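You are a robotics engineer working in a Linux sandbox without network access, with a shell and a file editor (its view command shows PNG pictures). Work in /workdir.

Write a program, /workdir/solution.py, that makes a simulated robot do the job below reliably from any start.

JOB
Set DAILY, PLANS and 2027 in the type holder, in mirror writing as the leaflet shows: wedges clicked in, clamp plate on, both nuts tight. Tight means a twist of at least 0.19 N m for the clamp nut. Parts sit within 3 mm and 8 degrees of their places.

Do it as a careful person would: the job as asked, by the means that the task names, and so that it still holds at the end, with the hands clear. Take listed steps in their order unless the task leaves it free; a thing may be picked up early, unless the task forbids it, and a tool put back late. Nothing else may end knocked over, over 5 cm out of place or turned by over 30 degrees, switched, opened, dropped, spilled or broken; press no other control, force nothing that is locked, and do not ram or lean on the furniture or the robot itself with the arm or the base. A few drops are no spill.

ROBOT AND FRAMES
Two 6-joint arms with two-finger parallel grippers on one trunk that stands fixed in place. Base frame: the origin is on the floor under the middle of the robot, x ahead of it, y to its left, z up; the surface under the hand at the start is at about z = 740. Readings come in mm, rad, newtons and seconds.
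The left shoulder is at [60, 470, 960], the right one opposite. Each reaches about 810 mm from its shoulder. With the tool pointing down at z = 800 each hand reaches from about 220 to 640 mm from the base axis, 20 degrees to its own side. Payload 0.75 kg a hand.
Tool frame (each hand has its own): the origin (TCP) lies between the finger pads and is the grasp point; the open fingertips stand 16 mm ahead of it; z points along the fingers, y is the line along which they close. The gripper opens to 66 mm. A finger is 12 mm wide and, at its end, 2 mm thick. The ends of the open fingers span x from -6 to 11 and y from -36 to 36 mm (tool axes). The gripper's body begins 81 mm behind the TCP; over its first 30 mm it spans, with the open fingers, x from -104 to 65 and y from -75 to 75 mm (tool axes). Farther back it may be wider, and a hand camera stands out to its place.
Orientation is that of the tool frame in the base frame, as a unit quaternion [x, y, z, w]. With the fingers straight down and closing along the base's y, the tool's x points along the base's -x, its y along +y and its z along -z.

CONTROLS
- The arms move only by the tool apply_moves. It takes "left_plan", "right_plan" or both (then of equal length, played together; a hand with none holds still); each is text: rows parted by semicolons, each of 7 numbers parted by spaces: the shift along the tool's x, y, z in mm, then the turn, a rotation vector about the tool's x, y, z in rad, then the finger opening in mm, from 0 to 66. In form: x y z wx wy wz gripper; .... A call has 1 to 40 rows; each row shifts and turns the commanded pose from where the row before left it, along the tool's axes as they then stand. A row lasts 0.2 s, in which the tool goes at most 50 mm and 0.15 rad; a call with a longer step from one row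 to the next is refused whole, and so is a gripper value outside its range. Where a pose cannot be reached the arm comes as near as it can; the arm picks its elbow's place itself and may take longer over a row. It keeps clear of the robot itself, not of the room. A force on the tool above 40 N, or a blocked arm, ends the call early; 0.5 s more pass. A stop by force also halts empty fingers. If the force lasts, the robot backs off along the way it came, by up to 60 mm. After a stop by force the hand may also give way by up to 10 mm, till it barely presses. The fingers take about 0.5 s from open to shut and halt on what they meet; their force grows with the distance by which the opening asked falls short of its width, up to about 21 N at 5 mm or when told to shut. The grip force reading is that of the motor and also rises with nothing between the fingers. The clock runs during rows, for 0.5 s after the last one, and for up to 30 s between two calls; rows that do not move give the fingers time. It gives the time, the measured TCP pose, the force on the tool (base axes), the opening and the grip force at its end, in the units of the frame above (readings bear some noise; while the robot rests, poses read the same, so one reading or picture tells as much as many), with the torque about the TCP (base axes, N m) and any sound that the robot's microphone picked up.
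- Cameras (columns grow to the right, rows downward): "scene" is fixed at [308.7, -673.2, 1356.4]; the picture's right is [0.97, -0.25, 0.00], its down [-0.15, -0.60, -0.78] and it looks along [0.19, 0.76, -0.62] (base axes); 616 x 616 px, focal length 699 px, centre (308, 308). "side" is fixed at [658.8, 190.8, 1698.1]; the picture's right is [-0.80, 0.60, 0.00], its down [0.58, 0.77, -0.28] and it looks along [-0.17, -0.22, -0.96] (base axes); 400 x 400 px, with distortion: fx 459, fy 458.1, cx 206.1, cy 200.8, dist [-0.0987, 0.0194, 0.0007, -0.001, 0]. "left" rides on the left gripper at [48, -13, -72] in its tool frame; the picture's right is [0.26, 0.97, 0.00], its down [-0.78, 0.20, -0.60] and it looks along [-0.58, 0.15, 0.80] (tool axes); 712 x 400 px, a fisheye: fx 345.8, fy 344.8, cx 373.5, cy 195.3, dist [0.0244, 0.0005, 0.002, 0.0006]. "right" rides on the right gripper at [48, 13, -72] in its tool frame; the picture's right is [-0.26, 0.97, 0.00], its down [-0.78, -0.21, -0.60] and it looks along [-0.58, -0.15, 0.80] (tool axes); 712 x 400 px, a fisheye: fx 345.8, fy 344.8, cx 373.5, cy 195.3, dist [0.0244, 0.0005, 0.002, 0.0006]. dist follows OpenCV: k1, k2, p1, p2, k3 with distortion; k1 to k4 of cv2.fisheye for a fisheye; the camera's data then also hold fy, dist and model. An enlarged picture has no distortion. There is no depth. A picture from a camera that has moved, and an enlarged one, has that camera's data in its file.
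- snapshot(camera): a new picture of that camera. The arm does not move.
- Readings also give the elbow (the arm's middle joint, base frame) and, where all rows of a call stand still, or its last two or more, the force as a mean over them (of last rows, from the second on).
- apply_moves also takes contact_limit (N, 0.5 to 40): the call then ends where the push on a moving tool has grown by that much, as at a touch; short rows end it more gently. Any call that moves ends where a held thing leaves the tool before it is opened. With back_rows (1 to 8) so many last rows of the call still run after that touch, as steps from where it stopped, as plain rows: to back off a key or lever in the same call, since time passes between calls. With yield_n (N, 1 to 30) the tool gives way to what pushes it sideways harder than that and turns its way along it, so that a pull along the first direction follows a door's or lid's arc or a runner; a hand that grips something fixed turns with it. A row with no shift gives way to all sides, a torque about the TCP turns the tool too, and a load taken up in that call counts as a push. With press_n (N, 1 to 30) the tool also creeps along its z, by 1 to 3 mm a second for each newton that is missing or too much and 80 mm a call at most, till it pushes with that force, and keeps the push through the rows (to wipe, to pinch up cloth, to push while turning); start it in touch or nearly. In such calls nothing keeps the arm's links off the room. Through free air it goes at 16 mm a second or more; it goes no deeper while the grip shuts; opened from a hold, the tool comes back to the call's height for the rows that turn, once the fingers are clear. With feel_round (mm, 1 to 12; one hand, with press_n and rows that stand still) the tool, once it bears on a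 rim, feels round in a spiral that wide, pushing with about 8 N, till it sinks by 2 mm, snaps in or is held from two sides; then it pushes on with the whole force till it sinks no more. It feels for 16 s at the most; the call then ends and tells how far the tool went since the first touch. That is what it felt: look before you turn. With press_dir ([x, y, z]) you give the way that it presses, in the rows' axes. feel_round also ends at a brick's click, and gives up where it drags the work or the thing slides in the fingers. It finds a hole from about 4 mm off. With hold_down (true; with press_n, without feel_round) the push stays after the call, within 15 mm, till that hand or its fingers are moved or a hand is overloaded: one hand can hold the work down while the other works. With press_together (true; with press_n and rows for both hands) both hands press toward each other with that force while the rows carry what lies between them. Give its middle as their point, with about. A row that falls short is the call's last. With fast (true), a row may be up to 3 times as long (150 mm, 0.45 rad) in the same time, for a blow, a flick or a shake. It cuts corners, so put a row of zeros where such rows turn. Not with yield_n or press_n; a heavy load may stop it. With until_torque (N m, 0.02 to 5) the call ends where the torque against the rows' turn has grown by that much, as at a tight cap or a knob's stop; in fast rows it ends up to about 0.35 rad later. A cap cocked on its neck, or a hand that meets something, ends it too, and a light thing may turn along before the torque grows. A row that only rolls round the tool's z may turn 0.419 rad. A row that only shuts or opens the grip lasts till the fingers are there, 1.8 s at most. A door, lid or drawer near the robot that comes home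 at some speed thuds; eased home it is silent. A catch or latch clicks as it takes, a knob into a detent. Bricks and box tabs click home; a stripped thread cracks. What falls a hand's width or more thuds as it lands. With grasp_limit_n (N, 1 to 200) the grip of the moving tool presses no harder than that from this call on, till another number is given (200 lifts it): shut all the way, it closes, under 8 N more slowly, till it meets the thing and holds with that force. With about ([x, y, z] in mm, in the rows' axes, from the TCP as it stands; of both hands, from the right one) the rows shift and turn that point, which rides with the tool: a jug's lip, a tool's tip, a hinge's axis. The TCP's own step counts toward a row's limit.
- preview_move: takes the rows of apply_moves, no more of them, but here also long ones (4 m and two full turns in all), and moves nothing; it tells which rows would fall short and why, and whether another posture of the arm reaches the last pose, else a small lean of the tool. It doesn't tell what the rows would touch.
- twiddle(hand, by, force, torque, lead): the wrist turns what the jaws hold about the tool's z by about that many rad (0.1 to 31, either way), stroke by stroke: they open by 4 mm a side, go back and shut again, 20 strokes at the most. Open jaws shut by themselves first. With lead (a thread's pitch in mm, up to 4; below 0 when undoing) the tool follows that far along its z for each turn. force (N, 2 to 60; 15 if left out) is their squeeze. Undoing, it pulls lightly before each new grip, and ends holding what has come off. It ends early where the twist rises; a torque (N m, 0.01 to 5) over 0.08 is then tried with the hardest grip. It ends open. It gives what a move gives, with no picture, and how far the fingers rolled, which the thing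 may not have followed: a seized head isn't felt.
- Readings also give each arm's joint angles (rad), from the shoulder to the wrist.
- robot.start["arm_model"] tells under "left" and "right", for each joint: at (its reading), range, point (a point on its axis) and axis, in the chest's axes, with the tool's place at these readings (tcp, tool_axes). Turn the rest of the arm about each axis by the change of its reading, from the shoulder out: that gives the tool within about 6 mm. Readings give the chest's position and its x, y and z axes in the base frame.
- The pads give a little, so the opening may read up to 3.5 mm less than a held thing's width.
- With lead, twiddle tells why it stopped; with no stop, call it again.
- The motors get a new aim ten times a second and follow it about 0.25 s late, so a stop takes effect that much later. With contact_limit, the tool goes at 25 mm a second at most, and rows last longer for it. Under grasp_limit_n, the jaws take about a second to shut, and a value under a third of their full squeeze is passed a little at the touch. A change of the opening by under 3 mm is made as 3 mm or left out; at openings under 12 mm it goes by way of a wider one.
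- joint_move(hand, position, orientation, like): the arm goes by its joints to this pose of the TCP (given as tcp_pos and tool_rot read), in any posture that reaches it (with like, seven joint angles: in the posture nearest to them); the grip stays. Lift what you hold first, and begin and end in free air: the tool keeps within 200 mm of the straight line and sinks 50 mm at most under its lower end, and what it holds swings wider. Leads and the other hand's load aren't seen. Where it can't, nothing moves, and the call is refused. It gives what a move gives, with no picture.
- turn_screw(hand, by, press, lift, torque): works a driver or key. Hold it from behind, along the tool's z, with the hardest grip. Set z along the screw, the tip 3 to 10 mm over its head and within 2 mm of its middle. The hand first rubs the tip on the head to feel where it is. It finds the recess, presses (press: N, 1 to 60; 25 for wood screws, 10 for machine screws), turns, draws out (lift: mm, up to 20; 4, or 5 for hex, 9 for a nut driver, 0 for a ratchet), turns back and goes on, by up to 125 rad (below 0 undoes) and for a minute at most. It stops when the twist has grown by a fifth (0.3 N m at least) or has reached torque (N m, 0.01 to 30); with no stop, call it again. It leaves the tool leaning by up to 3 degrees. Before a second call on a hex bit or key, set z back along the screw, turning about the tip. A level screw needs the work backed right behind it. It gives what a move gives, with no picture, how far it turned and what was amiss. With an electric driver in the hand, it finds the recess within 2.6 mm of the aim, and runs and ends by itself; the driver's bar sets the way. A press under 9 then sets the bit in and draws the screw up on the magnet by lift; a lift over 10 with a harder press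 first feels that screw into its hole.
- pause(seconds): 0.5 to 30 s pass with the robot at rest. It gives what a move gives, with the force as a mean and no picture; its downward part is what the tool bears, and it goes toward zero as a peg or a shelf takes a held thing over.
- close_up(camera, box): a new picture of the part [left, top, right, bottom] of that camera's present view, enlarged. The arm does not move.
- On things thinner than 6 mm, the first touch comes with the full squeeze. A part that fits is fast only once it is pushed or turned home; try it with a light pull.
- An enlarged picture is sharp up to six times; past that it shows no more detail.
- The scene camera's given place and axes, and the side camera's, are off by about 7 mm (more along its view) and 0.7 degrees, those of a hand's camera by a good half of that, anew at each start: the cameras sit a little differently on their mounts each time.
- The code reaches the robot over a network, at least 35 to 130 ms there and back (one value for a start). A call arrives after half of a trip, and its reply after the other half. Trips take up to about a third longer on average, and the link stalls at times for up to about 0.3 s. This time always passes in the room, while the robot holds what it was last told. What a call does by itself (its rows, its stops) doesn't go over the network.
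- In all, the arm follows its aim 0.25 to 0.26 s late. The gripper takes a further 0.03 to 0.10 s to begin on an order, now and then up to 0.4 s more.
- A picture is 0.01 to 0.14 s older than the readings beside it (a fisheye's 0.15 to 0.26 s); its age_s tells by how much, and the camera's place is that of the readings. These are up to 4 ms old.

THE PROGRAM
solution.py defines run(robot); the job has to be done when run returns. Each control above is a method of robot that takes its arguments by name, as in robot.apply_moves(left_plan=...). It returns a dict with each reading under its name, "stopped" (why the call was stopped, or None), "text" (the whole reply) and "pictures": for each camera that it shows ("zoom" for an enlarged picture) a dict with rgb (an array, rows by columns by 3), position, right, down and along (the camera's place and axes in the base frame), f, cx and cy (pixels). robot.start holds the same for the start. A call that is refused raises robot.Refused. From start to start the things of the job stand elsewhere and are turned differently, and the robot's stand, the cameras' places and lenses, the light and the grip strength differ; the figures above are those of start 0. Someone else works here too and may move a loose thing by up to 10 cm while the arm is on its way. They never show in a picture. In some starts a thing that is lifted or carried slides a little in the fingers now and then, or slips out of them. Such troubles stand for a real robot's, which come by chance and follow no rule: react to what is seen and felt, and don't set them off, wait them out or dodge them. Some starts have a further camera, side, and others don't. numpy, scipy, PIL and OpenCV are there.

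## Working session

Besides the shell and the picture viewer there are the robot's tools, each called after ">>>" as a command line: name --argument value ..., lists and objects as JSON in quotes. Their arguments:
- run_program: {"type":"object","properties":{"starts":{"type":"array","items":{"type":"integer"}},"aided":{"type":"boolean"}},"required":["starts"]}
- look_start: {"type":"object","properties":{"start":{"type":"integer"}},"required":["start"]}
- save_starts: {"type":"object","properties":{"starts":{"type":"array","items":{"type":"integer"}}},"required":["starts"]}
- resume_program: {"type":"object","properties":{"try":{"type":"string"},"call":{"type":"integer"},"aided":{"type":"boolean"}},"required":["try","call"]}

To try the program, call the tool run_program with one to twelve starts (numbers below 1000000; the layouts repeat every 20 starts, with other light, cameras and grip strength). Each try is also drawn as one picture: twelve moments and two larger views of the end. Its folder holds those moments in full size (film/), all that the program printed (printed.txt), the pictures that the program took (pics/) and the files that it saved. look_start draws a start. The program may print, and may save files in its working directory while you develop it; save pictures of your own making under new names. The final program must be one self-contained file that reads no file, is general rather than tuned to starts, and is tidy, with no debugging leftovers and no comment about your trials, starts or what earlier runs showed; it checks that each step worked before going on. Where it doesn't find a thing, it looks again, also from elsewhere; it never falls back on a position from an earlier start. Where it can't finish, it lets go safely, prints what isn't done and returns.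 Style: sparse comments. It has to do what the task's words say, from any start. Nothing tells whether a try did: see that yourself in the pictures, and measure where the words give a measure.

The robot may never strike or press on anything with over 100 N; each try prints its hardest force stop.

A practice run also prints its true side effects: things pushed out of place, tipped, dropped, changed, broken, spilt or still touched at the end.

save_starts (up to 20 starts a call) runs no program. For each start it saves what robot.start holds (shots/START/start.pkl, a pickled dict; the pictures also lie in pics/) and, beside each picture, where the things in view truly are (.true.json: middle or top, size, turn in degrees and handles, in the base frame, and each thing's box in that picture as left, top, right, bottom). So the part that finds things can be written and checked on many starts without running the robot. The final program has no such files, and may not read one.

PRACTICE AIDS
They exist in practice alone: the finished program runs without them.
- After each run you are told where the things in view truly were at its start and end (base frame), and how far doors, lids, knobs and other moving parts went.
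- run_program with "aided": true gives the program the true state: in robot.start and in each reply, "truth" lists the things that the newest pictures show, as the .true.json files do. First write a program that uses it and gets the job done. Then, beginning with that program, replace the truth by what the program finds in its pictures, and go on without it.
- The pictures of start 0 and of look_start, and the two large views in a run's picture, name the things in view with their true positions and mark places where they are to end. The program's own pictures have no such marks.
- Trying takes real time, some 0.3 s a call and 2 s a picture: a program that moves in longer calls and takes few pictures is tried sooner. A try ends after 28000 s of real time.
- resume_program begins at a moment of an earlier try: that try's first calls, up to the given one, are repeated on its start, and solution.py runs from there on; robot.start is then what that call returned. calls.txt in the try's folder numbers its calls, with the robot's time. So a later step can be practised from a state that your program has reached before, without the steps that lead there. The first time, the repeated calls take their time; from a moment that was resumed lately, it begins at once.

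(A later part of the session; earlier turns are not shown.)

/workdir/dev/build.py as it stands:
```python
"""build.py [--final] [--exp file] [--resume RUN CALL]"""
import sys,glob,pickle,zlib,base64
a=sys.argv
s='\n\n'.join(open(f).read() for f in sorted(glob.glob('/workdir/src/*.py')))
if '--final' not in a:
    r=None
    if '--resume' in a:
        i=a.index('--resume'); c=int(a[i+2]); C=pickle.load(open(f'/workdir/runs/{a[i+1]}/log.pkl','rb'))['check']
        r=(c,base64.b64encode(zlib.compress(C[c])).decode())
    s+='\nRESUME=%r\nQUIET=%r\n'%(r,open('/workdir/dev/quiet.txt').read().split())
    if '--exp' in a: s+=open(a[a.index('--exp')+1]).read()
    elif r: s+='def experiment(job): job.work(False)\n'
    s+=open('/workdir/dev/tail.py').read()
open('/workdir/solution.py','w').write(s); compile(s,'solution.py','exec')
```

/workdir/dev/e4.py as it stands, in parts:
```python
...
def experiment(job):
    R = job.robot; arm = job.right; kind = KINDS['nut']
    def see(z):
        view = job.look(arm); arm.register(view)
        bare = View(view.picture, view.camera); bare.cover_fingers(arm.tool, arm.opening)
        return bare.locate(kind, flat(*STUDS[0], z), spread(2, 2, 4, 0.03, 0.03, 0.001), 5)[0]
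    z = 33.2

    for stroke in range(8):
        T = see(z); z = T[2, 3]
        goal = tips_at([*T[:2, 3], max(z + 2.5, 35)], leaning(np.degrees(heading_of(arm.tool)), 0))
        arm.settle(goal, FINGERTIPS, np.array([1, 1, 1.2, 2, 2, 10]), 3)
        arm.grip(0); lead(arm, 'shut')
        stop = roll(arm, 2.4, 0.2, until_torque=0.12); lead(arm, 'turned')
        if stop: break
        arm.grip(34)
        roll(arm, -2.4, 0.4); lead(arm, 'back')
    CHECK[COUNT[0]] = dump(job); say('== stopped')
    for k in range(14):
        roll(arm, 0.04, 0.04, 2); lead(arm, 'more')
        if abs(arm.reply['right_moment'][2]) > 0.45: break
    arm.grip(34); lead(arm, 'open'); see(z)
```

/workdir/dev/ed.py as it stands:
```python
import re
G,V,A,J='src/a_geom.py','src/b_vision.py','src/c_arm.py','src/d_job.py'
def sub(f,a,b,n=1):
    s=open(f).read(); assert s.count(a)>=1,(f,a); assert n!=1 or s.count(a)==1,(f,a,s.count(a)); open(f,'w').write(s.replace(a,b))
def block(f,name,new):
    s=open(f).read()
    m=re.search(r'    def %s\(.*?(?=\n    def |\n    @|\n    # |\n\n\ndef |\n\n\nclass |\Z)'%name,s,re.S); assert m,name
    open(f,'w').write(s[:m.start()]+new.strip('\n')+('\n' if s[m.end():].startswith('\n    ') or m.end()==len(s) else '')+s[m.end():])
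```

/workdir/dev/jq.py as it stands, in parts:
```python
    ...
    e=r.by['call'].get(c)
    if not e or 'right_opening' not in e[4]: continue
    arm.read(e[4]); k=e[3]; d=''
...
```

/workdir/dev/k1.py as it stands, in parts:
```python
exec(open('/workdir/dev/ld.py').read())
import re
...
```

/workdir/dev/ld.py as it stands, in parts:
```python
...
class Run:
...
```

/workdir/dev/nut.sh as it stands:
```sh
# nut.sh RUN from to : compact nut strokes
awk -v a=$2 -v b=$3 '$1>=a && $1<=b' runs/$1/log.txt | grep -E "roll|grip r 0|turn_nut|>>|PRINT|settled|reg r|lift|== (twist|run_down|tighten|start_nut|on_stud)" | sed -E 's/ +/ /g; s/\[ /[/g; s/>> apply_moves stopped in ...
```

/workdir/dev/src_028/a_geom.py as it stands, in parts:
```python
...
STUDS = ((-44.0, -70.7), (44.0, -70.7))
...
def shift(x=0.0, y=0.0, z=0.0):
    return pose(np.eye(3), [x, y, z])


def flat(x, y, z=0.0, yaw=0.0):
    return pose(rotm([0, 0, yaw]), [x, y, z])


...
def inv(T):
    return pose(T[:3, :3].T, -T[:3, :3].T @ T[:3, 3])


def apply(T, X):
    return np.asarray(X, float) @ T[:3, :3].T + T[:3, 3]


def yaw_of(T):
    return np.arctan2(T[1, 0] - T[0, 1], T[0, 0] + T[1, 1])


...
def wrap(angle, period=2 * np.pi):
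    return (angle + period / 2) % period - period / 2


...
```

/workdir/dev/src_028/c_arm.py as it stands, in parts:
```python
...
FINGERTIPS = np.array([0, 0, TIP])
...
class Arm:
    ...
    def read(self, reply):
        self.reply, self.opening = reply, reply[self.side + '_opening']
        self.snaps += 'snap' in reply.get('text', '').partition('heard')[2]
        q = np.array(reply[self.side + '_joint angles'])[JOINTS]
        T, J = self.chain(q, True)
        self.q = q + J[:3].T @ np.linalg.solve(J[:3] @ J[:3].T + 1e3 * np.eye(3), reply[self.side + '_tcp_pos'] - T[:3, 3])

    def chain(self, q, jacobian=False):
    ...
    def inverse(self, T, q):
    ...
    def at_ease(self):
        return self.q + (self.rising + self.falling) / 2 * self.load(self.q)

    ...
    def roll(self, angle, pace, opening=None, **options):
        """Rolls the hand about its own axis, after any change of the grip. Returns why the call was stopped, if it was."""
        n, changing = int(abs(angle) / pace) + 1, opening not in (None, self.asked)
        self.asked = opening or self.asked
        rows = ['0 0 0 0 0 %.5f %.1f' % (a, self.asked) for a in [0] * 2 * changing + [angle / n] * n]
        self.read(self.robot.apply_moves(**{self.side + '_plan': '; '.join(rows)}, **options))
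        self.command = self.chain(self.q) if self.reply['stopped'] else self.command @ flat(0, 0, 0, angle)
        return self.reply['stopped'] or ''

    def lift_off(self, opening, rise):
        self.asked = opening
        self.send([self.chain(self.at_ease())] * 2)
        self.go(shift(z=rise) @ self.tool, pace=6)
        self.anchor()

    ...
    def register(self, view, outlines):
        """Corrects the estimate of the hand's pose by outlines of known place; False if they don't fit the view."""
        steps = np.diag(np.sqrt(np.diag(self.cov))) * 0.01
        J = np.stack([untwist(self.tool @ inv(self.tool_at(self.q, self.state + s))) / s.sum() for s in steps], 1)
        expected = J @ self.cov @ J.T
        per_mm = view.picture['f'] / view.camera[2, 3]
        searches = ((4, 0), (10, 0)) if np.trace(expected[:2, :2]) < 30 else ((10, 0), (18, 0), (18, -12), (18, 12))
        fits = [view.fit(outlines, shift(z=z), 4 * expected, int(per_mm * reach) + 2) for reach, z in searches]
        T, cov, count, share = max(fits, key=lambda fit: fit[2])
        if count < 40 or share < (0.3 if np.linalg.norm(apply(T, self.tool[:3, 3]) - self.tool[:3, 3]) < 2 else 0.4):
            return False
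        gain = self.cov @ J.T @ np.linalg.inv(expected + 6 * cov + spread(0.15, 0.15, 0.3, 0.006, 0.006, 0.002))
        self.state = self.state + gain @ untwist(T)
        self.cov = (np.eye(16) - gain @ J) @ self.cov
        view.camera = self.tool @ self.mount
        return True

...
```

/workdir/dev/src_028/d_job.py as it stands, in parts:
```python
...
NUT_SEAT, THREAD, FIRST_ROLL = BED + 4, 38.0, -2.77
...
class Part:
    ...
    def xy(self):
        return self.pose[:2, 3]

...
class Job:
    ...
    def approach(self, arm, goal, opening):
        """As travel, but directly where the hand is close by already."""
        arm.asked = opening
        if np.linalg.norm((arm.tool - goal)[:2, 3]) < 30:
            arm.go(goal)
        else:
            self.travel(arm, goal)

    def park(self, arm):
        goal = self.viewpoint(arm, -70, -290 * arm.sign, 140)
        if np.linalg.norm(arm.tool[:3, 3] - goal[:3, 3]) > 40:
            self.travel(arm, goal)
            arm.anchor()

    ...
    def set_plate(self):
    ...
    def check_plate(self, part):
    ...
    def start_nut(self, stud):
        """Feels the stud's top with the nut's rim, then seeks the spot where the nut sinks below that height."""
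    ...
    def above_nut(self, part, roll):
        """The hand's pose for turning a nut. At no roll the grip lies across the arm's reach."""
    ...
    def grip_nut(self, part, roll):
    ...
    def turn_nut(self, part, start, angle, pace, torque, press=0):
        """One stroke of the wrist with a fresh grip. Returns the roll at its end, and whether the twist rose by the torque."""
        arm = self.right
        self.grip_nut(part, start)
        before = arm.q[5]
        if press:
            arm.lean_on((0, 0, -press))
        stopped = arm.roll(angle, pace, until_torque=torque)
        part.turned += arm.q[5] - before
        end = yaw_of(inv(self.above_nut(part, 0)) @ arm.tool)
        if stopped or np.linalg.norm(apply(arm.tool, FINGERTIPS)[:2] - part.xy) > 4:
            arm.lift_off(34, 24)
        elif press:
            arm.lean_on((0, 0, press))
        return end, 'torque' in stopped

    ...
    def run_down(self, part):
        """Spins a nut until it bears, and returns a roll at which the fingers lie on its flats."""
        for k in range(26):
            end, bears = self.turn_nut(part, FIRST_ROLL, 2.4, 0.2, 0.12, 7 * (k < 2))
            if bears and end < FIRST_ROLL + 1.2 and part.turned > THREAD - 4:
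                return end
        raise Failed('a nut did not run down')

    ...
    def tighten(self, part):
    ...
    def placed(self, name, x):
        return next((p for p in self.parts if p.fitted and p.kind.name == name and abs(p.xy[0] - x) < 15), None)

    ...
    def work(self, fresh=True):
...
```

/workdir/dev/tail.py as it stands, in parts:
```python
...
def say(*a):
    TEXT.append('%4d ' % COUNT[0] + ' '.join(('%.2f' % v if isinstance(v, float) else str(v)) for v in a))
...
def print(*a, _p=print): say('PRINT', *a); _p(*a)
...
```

```bash
cd /workdir && grep -B7 "PRINT Trouble" runs/028_start29/log.txt | grep -v look | sed -E 's/ +/ /g; s/ dq \[[^]]*\]//' | cut -c1-130; for s in 22 29 34 0 3; do echo "-- $s"; L=$(grep "== tighten" runs/028_start$s/log.txt | head -1 | awk '{print $1}'); bash dev/nut.sh 028_start$s $L 2000 400 | grep -E "STOP|^[0-9]+ -?0\." | sed -E 's/ q -?[0-9.]+ \[[^]]*\] M -?[0-9.]+ / /; s/R\[[^]]*\]-?[0-9.]+ //g; s/lift \[[^]]*\]/L/g; s/== on_stud.*//; s/== twist_nut.*//' | cut -c1-130; done
```

```text
 28 nodump Can't get local object 'experiment.<locals>.proceed'
 29 mv r 14 tip [ -68.9 -289.7 141.0] err [1.1 0.3 1.0]
 32 mv l 35 tip [127.1 223.3 47.7] err [-0.6 0.9 -2.3]
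 33 fit plate [120.5 199.7 -0.4] [-0.0 -0.0 -0.3] moved [ 1.0 -0.0 -0.4] 0.36
 33 fit plate [120.4 199.7 -0.1] [-0.0 0.0 -0.2] moved [ 1.0 -0.0 -7.1] 0.37
 33 fit plate [120.5 199.7 -0.8] [ 0.0 -0.0 -0.4] moved [ 3.1 -0.0 6.2] 0.36
 33 PRINT Trouble: plate is not where it was
--
 64 mv l 3 tip [121.0 141.1 10.8] err [-2.1 1.7 -2.6]
 65 mv l 3 tip [122.4 138.5 10.9] err [-0.1 -0.5 -0.2]
 66 grip l 0 12.60 27.80 [122.8 138.1 10.9]
 68 mv l 58 tip [ 0.2 -61.5 69.9] err [-0.7 -0.5 0.4]
 69 reg l False 39 0.49 d [0.0 0.0 0.0] [0.0 0.0 0.0]
 69 fit plate [ -1.0 -57.0 59.9] [ -0.5 0.2 -90.2] moved [-0.3 0.2 -0.5] 0.80
 69 PRINT Trouble: the holder is not where it was
-- 22
167 -2.77 g21.50 [44.4 -70.7 36.4] STOP3 torque q -2.58 [45.0 -70.7 36.0] M -0.41 21.50 L 
177 -0.28 g21.80 [42.6 -70.1 37.5] STOP12 torque q -0.10 [43.5 -69.3 37.6] M -0.13 21.50 L  
187 -0.15 settled 1.37 g21.50 [41.1 -72.2 36.8] STOP8 torque q -0.05 [41.5 -72.1 36.7] M 0.00 21.50 L 
303 -2.77 g21.50 [-45.4 -70.3 37.6] STOP3 torque q -2.48 [-45.4 -70.3 37.6] M -0.39 21.50 L 
309 -0.16 g21.80 [-44.9 -70.3 36.1] STOP9 torque q -0.06 [-44.4 -70.3 36.1] M -0.07 21.50 L  
319 -0.11 g21.50 [-44.5 -70.8 35.9] q 0.29 [-44.1 -70.9 35.6] M 0.29 21.50  
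326 -0.53 g21.50 [-44.5 -70.5 35.8] q -0.12 [-44.0 -70.1 35.7] M 0.30 21.50  
331 -0.18 g21.50 [-43.6 -68.5 35.6] STOP15 torque q 0.06 [-43.4 -69.1 35.5] M -0.03 21.50 L  
337 0.01 g21.50 [-44.7 -70.1 35.4] STOP6 torque q 0.06 [-45.0 -70.6 35.4] M 0.01 21.50 L 
-- 29
222 -2.77 g21.20 [43.6 -70.7 37.7] STOP3 torque q -2.46 [44.4 -70.8 37.2] M -0.21 21.20 L 
228 -0.17 L g21.60 [43.8 -70.3 36.2] STOP11 torque q 0.01 [43.7 -70.8 36.0] M 0.03 21.60 L  
242 -0.06 g21.20 [44.3 -70.4 36.7] STOP7 torque q 0.05 [43.7 -71.1 36.3] M 0.11 21.60 L 
350 -2.77 g21.20 [-44.0 -70.2 34.4] STOP3 torque q -2.37 [-44.2 -70.8 34.3] M -0.24 21.20 L 
358 -0.08 g21.60 [-44.1 -69.3 36.0] STOP13 torque q 0.12 [-43.2 -69.3 36.2] M 0.02 21.60 L  
368 0.05 L settled 1.12 g21.20 [-45.8 -71.3 34.1] q 0.48 [-45.5 -71.5 34.0] M 0.27 21.20  
378 -0.38 g21.60 [-45.9 -70.9 34.1] q 0.06 [-45.4 -70.9 34.2] M 0.33 21.20  
381 -0.01 g21.20 [-45.8 -70.3 33.9] STOP20 torque q 0.34 [-45.7 -70.7 33.9] M 0.07 21.20 L  
387 -0.52 g21.60 [-43.8 -69.5 36.3] STOP7 torque q -0.43 [-43.6 -69.6 36.1] M -0.09 21.60 L 
-- 34
168 -2.77 g21.30 [43.4 -71.0 37.4] STOP3 torque q -2.59 [43.3 -71.2 37.4] M -0.39 21.40 L 
174 -0.29 g21.80 [43.5 -69.7 36.3] STOP10 torque q -0.14 [43.9 -70.1 36.3] M 0.04 21.60 L  
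186 -0.20 g21.40 [42.8 -70.6 37.4] STOP6 torque q -0.14 [42.6 -70.9 37.4] M -0.02 21.40 L 
320 -2.77 g21.30 [-43.3 -70.8 35.7] STOP3 torque q -2.45 [-43.7 -71.0 35.7] M -0.26 21.40 L 
326 -0.15 g21.70 [-43.0 -69.9 37.1] STOP10 torque q -0.01 [-42.9 -70.3 37.0] M -0.08 21.40 L  
336 -0.07 g21.30 [-44.8 -72.2 34.1] STOP8 torque q 0.02 [-44.4 -71.9 34.1] M 0.00 21.40 L 
-- 0
191 -2.77 g21.30 [44.8 -71.5 36.1] STOP3 torque q -2.57 [44.7 -71.6 36.2] M -0.25 21.60 L 
197 -0.30 g22.10 [43.6 -68.3 35.6] STOP13 torque q -0.10 [43.8 -68.9 35.8] M -0.12 21.60 L  
211 -0.17 settled 1.01 g21.60 [42.6 -69.9 37.6] STOP6 torque q -0.08 [42.7 -70.0 37.6] M -0.05 21.60 L 
340 -2.77 g21.60 [-43.9 -70.3 37.8] STOP4 torque q -2.07 [-44.0 -70.7 37.9] M -0.18 21.60 L 
346 0.19 g21.60 [-45.2 -70.6 34.5] STOP11 torque q 0.38 [-45.3 -70.9 34.4] M -0.08 21.60 L  
358 -0.50 g21.60 [-45.1 -70.8 35.5] STOP5 torque q -0.41 [-45.0 -70.5 35.5] M -0.14 21.60 L 
-- 3
186 -2.77 L g21.30 [43.5 -71.8 35.8] STOP8 torque q -1.32 [43.6 -71.6 35.5] M -0.19 22.10 L  
200 -2.77 g22.40 [44.4 -70.4 35.8] STOP3 torque q -2.37 [44.8 -70.0 36.0] M -0.10 22.70 L 
209 -0.12 g21.60 [43.7 -69.2 38.1] q 0.36 [44.8 -70.4 37.4] M 0.16 22.70  
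216 -0.53 g23.20 [42.3 -68.8 35.7] STOP23 torque q -0.11 [42.2 -71.1 35.0] M -0.09 21.30 L  
227 -0.21 g21.60 [43.3 -70.0 38.5] STOP7 torque q -0.10 [43.8 -70.0 38.5] M 0.05 21.60 L 
326 -2.77 g21.30 [-44.6 -71.4 34.7] STOP3 torque q -2.33 [-44.7 -71.1 34.7] M -0.23 21.30 L 
332 -0.06 g21.60 [-43.2 -69.0 35.9] STOP14 torque q 0.17 [-42.7 -69.8 35.9] M -0.14 21.60 L  
343 0.08 g21.60 [-44.1 -70.6 34.2] q 0.54 [-43.9 -70.9 34.3] M 0.24 21.30  
354 -0.35 g21.80 [-44.2 -69.0 34.5] STOP9 torque q -0.19 [-43.9 -69.3 34.6] M -0.02 21.60 L  
363 -0.30 g21.60 [-43.7 -69.5 36.3] STOP5 torque q -0.20 [-43.7 -69.8 36.3] M -0.14 21.60 L 
```

```bash
cd /workdir && cat > dev/tw.py <<'EOF'
exec(open('/workdir/dev/ld.py').read())
class F: pass
for run in sys.argv[1:]:
    r=Run(run); C=r.by['call']; print(run); last=None
    for c,e in sorted(C.items()):
        k=e[3]
        if k.get('until_torque',0)>0.2 or (k.get('until_torque') and e[4]['stopped']):
            b=C[c-1][4]; a=e[4]; p=C[c-2][4]
            def M(o):
                z=Rotation.from_quat(o['right_tool_rot']).as_matrix()[:,2]; return -z@o['right_moment']
            st=(a['stopped'] or '').replace('stopped in row ','')[:2]
            print('  %d thr %.2f  open M %5.2f | grip q %5.2f (%+.3f) g%.1f F%.0f M %5.2f | end q %5.2f g%.1f M %5.2f  %s  %s'%(c,k['until_torque'],M(p) if 'right_moment' in p else 9,b['right_joint angles'][6],b['right_joint angles'][6]-p['right_joint angles'][6],b['right_opening'],b['right_gripper_force'],M(b),a['right_joint angles'][6],a['right_opening'],M(a),st,'far' if a['right_tcp_pos'][0]>480 else 'near'))
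EOF
python3 dev/tw.py 028_start22 028_start29 028_start3 028_start36
```

```text
028_start22
  174 thr 0.12  open M  0.02 | grip q -2.79 (+0.000) g21.5 F30 M -0.05 | end q -2.58 g21.5 M -0.40  3   far
  184 thr 0.31  open M  0.08 | grip q -0.29 (+0.000) g21.8 F30 M -0.03 | end q -0.10 g21.5 M -0.14  12  far
  203 thr 0.31  open M -0.09 | grip q -0.16 (-0.001) g21.5 F30 M -0.03 | end q -0.04 g21.5 M -0.01  8   far
  306 thr 0.12  open M -0.09 | grip q -2.80 (-0.012) g21.5 F30 M -0.15 | end q -2.48 g21.5 M -0.39  3   near
  316 thr 0.31  open M -0.00 | grip q -0.20 (+0.002) g21.8 F30 M -0.10 | end q -0.06 g21.5 M -0.07  9   near
  326 thr 0.31  open M -0.05 | grip q -0.14 (+0.000) g21.5 F30 M  0.02 | end q  0.29 g21.5 M  0.30    near
  331 thr 0.31  open M -0.02 | grip q -0.56 (+0.002) g21.5 F30 M -0.03 | end q -0.12 g21.5 M  0.30    near
  334 thr 0.26  open M -0.15 | grip q -0.18 (-0.009) g21.5 F30 M -0.15 | end q  0.06 g21.5 M -0.03  15  near
  347 thr 0.26  open M  0.06 | grip q -0.02 (+0.000) g21.5 F30 M  0.01 | end q  0.06 g21.5 M  0.01  6   near
028_start29
  225 thr 0.12  open M -0.07 | grip q -2.77 (-0.012) g21.2 F28 M -0.09 | end q -2.46 g21.2 M -0.20  3   far
  239 thr 0.31  open M -0.00 | grip q -0.16 (+0.000) g21.6 F29 M -0.12 | end q  0.01 g21.6 M  0.02  11  far
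  249 thr 0.31  open M -0.01 | grip q -0.05 (+0.000) g21.2 F28 M -0.02 | end q  0.05 g21.6 M  0.10  7   far
  355 thr 0.12  open M -0.06 | grip q -2.78 (+0.000) g21.2 F28 M -0.05 | end q -2.37 g21.2 M -0.24  3   near
  365 thr 0.31  open M -0.00 | grip q -0.09 (+0.000) g21.6 F27 M -0.03 | end q  0.12 g21.6 M  0.03  13  near
  378 thr 0.31  open M  0.07 | grip q  0.05 (+0.000) g21.2 F28 M -0.03 | end q  0.48 g21.2 M  0.27    near
  381 thr 0.31  open M -0.06 | grip q -0.37 (-0.004) g21.6 F28 M -0.12 | end q  0.06 g21.2 M  0.34    near
  384 thr 0.26  open M -0.03 | grip q -0.00 (-0.002) g21.2 F28 M -0.13 | end q  0.34 g21.2 M  0.08  20  near
  395 thr 0.26  open M -0.00 | grip q -0.52 (+0.003) g21.6 F29 M -0.08 | end q -0.43 g21.6 M -0.08  7   near
028_start3
  197 thr 0.12  open M -0.01 | grip q -2.74 (+0.000) g21.3 F25 M  0.04 | end q -1.32 g22.1 M -0.21  8   far
  206 thr 0.12  open M  0.10 | grip q -2.74 (+0.000) g22.4 F25 M  0.10 | end q -2.37 g22.7 M -0.10  3   far
  216 thr 0.31  open M  0.05 | grip q -0.09 (+0.000) g21.6 F25 M  0.07 | end q  0.36 g22.7 M  0.16    far
  224 thr 0.31  open M -0.11 | grip q -0.52 (+0.000) g23.2 F26 M  0.02 | end q -0.11 g21.3 M -0.11  23  far
  234 thr 0.31  open M -0.04 | grip q -0.20 (+0.000) g21.6 F25 M -0.03 | end q -0.10 g21.6 M  0.05  7   far
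  329 thr 0.12  open M -0.03 | grip q -2.75 (-0.005) g21.3 F25 M  0.00 | end q -2.33 g21.3 M -0.23  3   near
  340 thr 0.31  open M  0.07 | grip q -0.04 (+0.000) g21.6 F25 M -0.03 | end q  0.17 g21.6 M -0.14  14  near
  354 thr 0.31  open M  0.00 | grip q  0.10 (+0.002) g21.6 F25 M -0.02 | end q  0.54 g21.3 M  0.25    near
  360 thr 0.31  open M -0.07 | grip q -0.33 (-0.001) g21.8 F24 M -0.05 | end q -0.19 g21.6 M -0.02  9   near
  370 thr 0.26  open M  0.06 | grip q -0.27 (+0.000) g21.6 F25 M -0.03 | end q -0.20 g21.6 M -0.14  5   near
028_start36
  218 thr 0.12  open M -0.07 | grip q -2.81 (-0.007) g21.4 F29 M -0.09 | end q -2.31 g21.4 M -0.13  4   far
  232 thr 0.31  open M -0.08 | grip q -0.03 (+0.000) g21.4 F29 M -0.12 | end q  0.19 g21.4 M -0.00  13  far
  245 thr 0.31  open M -0.01 | grip q  0.10 (+0.000) g21.4 F29 M -0.06 | end q  0.20 g21.4 M  0.03  7   far
  361 thr 0.12  open M -0.10 | grip q -2.77 (-0.007) g21.4 F29 M -0.08 | end q -2.35 g21.4 M -0.32  3   near
  372 thr 0.31  open M -0.10 | grip q -0.07 (-0.002) g21.8 F28 M -0.17 | end q  0.08 g21.4 M  0.06  10  near
  382 thr 0.31  open M  0.04 | grip q -0.00 (+0.000) g21.4 F29 M -0.01 | end q  0.14 g21.4 M  0.04  9   near
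```

```bash
cd /workdir && cat > /tmp/e1.py <<'EOF'
exec(open('dev/ed.py').read())
sub(A,"self.command = self.chain(self.q) if self.reply['stopped'] else","self.command = self.chain(self.at_ease()) if self.reply['stopped'] else")
sub(A,"if count < 40 or","if count < 25 or")
EOF
python3 /tmp/e1.py; cat > dev/e6.py <<'EOF'
def _proceed(job):
    plate = job.placed('plate', 0) or job.set_plate()
    if not plate.landmark: job.check_plate(plate)
    for stud in STUDS:
        nut = job.placed('nut', stud[0]) or job.start_nut(stud)
        if not nut.secured: job.tighten(nut)
    job.park(job.right)
def experiment(job):
    Job.proceed = _proceed
    Job.give_up = lambda s: print('gave up')
    job.work()
EOF
cat > dev/e9.py <<'EOF'
def ladder(job, part, flats, strokes):
    arm = job.right; total = 0
    for k in range(strokes):
        start = wrap(flats - 0.04 + 0.15, np.pi / 4) - 0.15
        job.grip_nut(part, start); q0 = arm.q[5]; out = []
        for a in (0, 0.09, 0.09, 0.09, 0.09, 0.09):
            rows = ['0 0 0 0 0 %.5f 0' % x for x in [a / 4] * 4 + [0] * 4]
            arm.read(job.robot.apply_moves(right_plan='; '.join(rows))); arm.command = arm.command @ flat(0, 0, 0, a)
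            out.append('%.2f M%.2f L%.0f g%.1f' % (arm.q[5] - q0, arm.torque, 1e3 * (arm.inverse(arm.command, arm.q) - arm.q)[5], arm.opening))
            if arm.reply['stopped'] or arm.opening > 22.3 or arm.torque > 0.5: break
        say('LAD %.0f q%.2f z%.1f |' % (part.xy[0], q0, apply(arm.tool, FINGERTIPS)[2]), ' | '.join(out))
        slipped = arm.opening > 22.1
        if not slipped: flats = yaw_of(inv(job.above_nut(part, 0)) @ arm.tool)
        arm.lift_off(34, 24)
    return flats
def _proceed(job):
    plate = job.placed('plate', 0) or job.set_plate()
    if not plate.landmark: job.check_plate(plate)
    done = []; arm = job.right
    for stud in (STUDS if int(job.robot.start['left_tcp_pos'][0]) % 2 else STUDS[::-1]):
        nut = job.placed('nut', stud[0]) or job.start_nut(stud)
        job.approach(arm, shift(z=35) @ job.above_nut(nut, FIRST_ROLL), 34)
        flats = job.run_down(nut); say('LAD turned', float(nut.turned))
        done.append((nut, ladder(job, nut, flats, 5)))
    nut, flats = done[0]
    job.approach(arm, shift(z=35) @ job.above_nut(nut, 0), 34)
    ladder(job, nut, flats, 2)
    job.park(job.right)
def experiment(job):
    Job.proceed = _proceed
    Job.give_up = lambda s: print('gave up')
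    job.work()
EOF
python3 dev/build.py --exp dev/e9.py && python3 -c "import solution"
```

```text
(no output)
```

>>> run_program --starts '[22,29,37,0]'

```text
start 22: the program ran to its end; ended at 791 s after 449 calls; force stops 0; side effects: none; picture: runs/029_start22/film.png
truly, at the start (base frame, mm): type holder middle [477.0, 6.0, 769.0], turned -91.0 degrees; letter y block middle [428.0, -201.0, 764.0], turned -91.0 degrees; letter l block middle [437.0, 273.0, 764.0], turned -91.0 degrees; letter i block middle [491.0, -318.0, 764.0], turned -91.0 degrees; letter a block middle [500.0, 156.0, 764.0], turned -91.0 degrees; letter d block middle [426.0, -317.0, 764.0], turned -91.0 degrees; letter s block middle [435.0, 157.0, 764.0], turned -91.0 degrees; letter n block middle [493.0, -202.0, 764.0], turned -91.0 degrees; letter a block middle [502.0, 272.0, 764.0], turned -91.0 degrees; letter l block middle [430.0, -143.0, 764.0], turned -91.0 degrees; letter p block middle [438.0, 331.0, 764.0], turned -91.0 degrees; figure seven block middle [492.0, -260.0, 764.0], turned -91.0 degrees; figure two block middle [501.0, 214.0, 764.0], turned -91.0 degrees; figure zero block middle [427.0, -259.0, 764.0], turned -91.0 degrees; figure two block middle [436.0, 215.0, 764.0], turned -91.0 degrees; clamp plate middle [602.0, 224.0, 757.0], turned -1.0 degrees
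truly, at the end (base frame, mm): type holder middle [474.0, 3.0, 769.0], turned -93.0 degrees; letter y block middle [429.0, -201.0, 764.0], turned -91.0 degrees; letter l block middle [438.0, 273.0, 764.0], turned -91.0 degrees; letter i block middle [492.0, -318.0, 764.0], turned -91.0 degrees; letter a block middle [501.0, 156.0, 764.0], turned -91.0 degrees; letter d block middle [427.0, -317.0, 764.0], turned -91.0 degrees; letter s block middle [436.0, 157.0, 764.0], turned -91.0 degrees; letter n block middle [494.0, -202.0, 764.0], turned -91.0 degrees; letter a block middle [503.0, 272.0, 764.0], turned -91.0 degrees; letter l block middle [430.0, -143.0, 764.0], turned -91.0 degrees; letter p block middle [439.0, 331.0, 764.0], turned -91.0 degrees; figure seven block middle [493.0, -260.0, 764.0], turned -91.0 degrees; figure two block middle [502.0, 214.0, 764.0], turned -91.0 degrees; figure zero block middle [428.0, -259.0, 764.0], turned -91.0 degrees; figure two block middle [437.0, 215.0, 764.0], turned -91.0 degrees; clamp plate middle [470.0, -53.0, 785.0], turned -93.0 degrees
calls 449 real 1328 cpu 21

start 29: the program ran to its end; ended at 788 s after 423 calls; force stops 0; side effects: none; picture: runs/029_start29/film.png
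truly, at the start (base frame, mm): type holder middle [479.0, 3.0, 769.0], turned -90.0 degrees; letter y block middle [432.0, -205.0, 764.0], turned -90.0 degrees; letter l block middle [436.0, 269.0, 764.0], turned -90.0 degrees; letter i block middle [496.0, -321.0, 764.0], turned -90.0 degrees; letter a block middle [500.0, 153.0, 764.0], turned -90.0 degrees; letter d block middle [431.0, -321.0, 764.0], turned -90.0 degrees; letter s block middle [435.0, 153.0, 764.0], turned -90.0 degrees; letter n block middle [497.0, -205.0, 764.0], turned -90.0 degrees; letter a block middle [501.0, 269.0, 764.0], turned -90.0 degrees; letter l block middle [433.0, -147.0, 764.0], turned -90.0 degrees; letter p block middle [437.0, 327.0, 764.0], turned -90.0 degrees; figure seven block middle [497.0, -263.0, 764.0], turned -90.0 degrees; figure two block middle [501.0, 211.0, 764.0], turned -90.0 degrees; figure zero block middle [432.0, -263.0, 764.0], turned -90.0 degrees; figure two block middle [436.0, 211.0, 764.0], turned -90.0 degrees; clamp plate middle [602.0, 222.0, 757.0], turned 0.0 degrees
truly, at the end (base frame, mm): type holder middle [475.0, 1.0, 769.0], turned -92.0 degrees; letter y block middle [432.0, -205.0, 764.0], turned -91.0 degrees; letter l block middle [436.0, 269.0, 764.0], turned -91.0 degrees; letter i block middle [496.0, -321.0, 764.0], turned -91.0 degrees; letter a block middle [500.0, 153.0, 764.0], turned -91.0 degrees; letter d block middle [431.0, -321.0, 764.0], turned -91.0 degrees; letter s block middle [435.0, 153.0, 764.0], turned -91.0 degrees; letter n block middle [497.0, -205.0, 764.0], turned -91.0 degrees; letter a block middle [501.0, 269.0, 764.0], turned -91.0 degrees; letter l block middle [432.0, -147.0, 764.0],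 turned -91.0 degrees; letter p block middle [437.0, 327.0, 764.0], turned -91.0 degrees; figure seven block middle [496.0, -263.0, 764.0], turned -91.0 degrees; figure two block middle [501.0, 211.0, 764.0], turned -91.0 degrees; figure zero block middle [431.0, -263.0, 764.0], turned -91.0 degrees; figure two block middle [436.0, 211.0, 764.0], turned -91.0 degrees; clamp plate middle [472.0, -56.0, 785.0], turned -91.0 degrees
calls 423 real 1429 cpu 22

start 37: the program ran to its end; ended at 750 s after 411 calls; force stops 0; side effects: none; picture: runs/029_start37/film.png
truly, at the start (base frame, mm): type holder middle [473.0, -9.0, 769.0], turned -91.0 degrees; letter y block middle [426.0, -217.0, 764.0], turned -91.0 degrees; letter l block middle [432.0, 257.0, 764.0], turned -91.0 degrees; letter i block middle [489.0, -334.0, 764.0], turned -91.0 degrees; letter a block middle [495.0, 140.0, 764.0], turned -91.0 degrees; letter d block middle [424.0, -333.0, 764.0], turned -91.0 degrees; letter s block middle [430.0, 141.0, 764.0], turned -91.0 degrees; letter n block middle [491.0, -218.0, 764.0], turned -91.0 degrees; letter a block middle [497.0, 256.0, 764.0], turned -91.0 degrees; letter l block middle [426.0, -159.0, 764.0], turned -91.0 degrees; letter p block middle [432.0, 315.0, 764.0], turned -91.0 degrees; figure seven block middle [490.0, -276.0, 764.0], turned -91.0 degrees; figure two block middle [496.0, 198.0, 764.0], turned -91.0 degrees; figure zero block middle [425.0, -275.0, 764.0], turned -91.0 degrees; figure two block middle [431.0, 199.0, 764.0], turned -91.0 degrees; clamp plate middle [597.0, 209.0, 757.0], turned -1.0 degrees
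truly, at the end (base frame, mm): type holder middle [468.0, -13.0, 769.0], turned -93.0 degrees; letter y block middle [426.0, -216.0, 764.0], turned -91.0 degrees; letter l block middle [432.0, 258.0, 764.0], turned -91.0 degrees; letter i block middle [490.0, -333.0, 764.0], turned -91.0 degrees; letter a block middle [495.0, 141.0, 764.0], turned -91.0 degrees; letter d block middle [425.0, -332.0, 764.0], turned -91.0 degrees; letter s block middle [430.0, 142.0, 764.0], turned -91.0 degrees; letter n block middle [491.0, -217.0, 764.0], turned -91.0 degrees; letter a block middle [497.0, 257.0, 764.0], turned -91.0 degrees; letter l block middle [427.0, -158.0, 764.0], turned -91.0 degrees; letter p block middle [433.0, 316.0, 764.0], turned -91.0 degrees; figure seven block middle [490.0, -275.0, 764.0], turned -91.0 degrees; figure two block middle [496.0, 199.0, 764.0], turned -91.0 degrees; figure zero block middle [425.0, -274.0, 764.0], turned -91.0 degrees; figure two block middle [431.0, 200.0, 764.0], turned -91.0 degrees; clamp plate middle [466.0, -70.0, 785.0], turned -93.0 degrees
calls 411 real 1293 cpu 21

start 0: the program ran to its end; ended at 1059 s after 584 calls; force stops 0; side effects: none; picture: runs/029_start0/film.png
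truly, at the start (base frame, mm): type holder middle [485.0, 0.0, 769.0], turned -90.0 degrees; letter y block middle [440.0, -208.0, 764.0], turned -90.0 degrees; letter l block middle [440.0, 266.0, 764.0], turned -90.0 degrees; letter i block middle [505.0, -324.0, 764.0], turned -90.0 degrees; letter a block middle [505.0, 150.0, 764.0], turned -90.0 degrees; letter d block middle [440.0, -324.0, 764.0], turned -90.0 degrees; letter s block middle [440.0, 150.0, 764.0], turned -90.0 degrees; letter n block middle [505.0, -208.0, 764.0], turned -90.0 degrees; letter a block middle [505.0, 266.0, 764.0], turned -90.0 degrees; letter l block middle [440.0, -150.0, 764.0], turned -90.0 degrees; letter p block middle [440.0, 324.0, 764.0], turned -90.0 degrees; figure seven block middle [505.0, -266.0, 764.0], turned -90.0 degrees; figure two block middle [505.0, 208.0, 764.0], turned -90.0 degrees; figure zero block middle [440.0, -266.0, 764.0], turned -90.0 degrees; figure two block middle [440.0, 208.0, 764.0], turned -90.0 degrees; clamp plate middle [606.0, 220.0, 757.0], turned 0.0 degrees
truly, at the end (base frame, mm): type holder middle [481.0, -3.0, 769.0], turned -92.0 degrees; letter y block middle [440.0, -208.0, 764.0], turned -90.0 degrees; letter l block middle [440.0, 266.0, 764.0], turned -90.0 degrees; letter i block middle [505.0, -324.0, 764.0], turned -90.0 degrees; letter a block middle [505.0, 150.0, 764.0], turned -90.0 degrees; letter d block middle [440.0, -324.0, 764.0], turned -90.0 degrees; letter s block middle [440.0, 150.0, 764.0], turned -90.0 degrees; letter n block middle [505.0, -208.0, 764.0], turned -90.0 degrees; letter a block middle [505.0, 266.0, 764.0], turned -90.0 degrees; letter l block middle [440.0, -150.0, 764.0],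 turned -90.0 degrees; letter p block middle [440.0, 324.0, 764.0], turned -90.0 degrees; figure seven block middle [505.0, -266.0, 764.0], turned -90.0 degrees; figure two block middle [505.0, 208.0, 764.0], turned -90.0 degrees; figure zero block middle [440.0, -266.0, 764.0], turned -90.0 degrees; figure two block middle [440.0, 208.0, 764.0], turned -90.0 degrees; clamp plate middle [478.0, -59.0, 785.0], turned -92.0 degrees
Trouble: nut is not where it was
calls 584 real 1702 cpu 31
```

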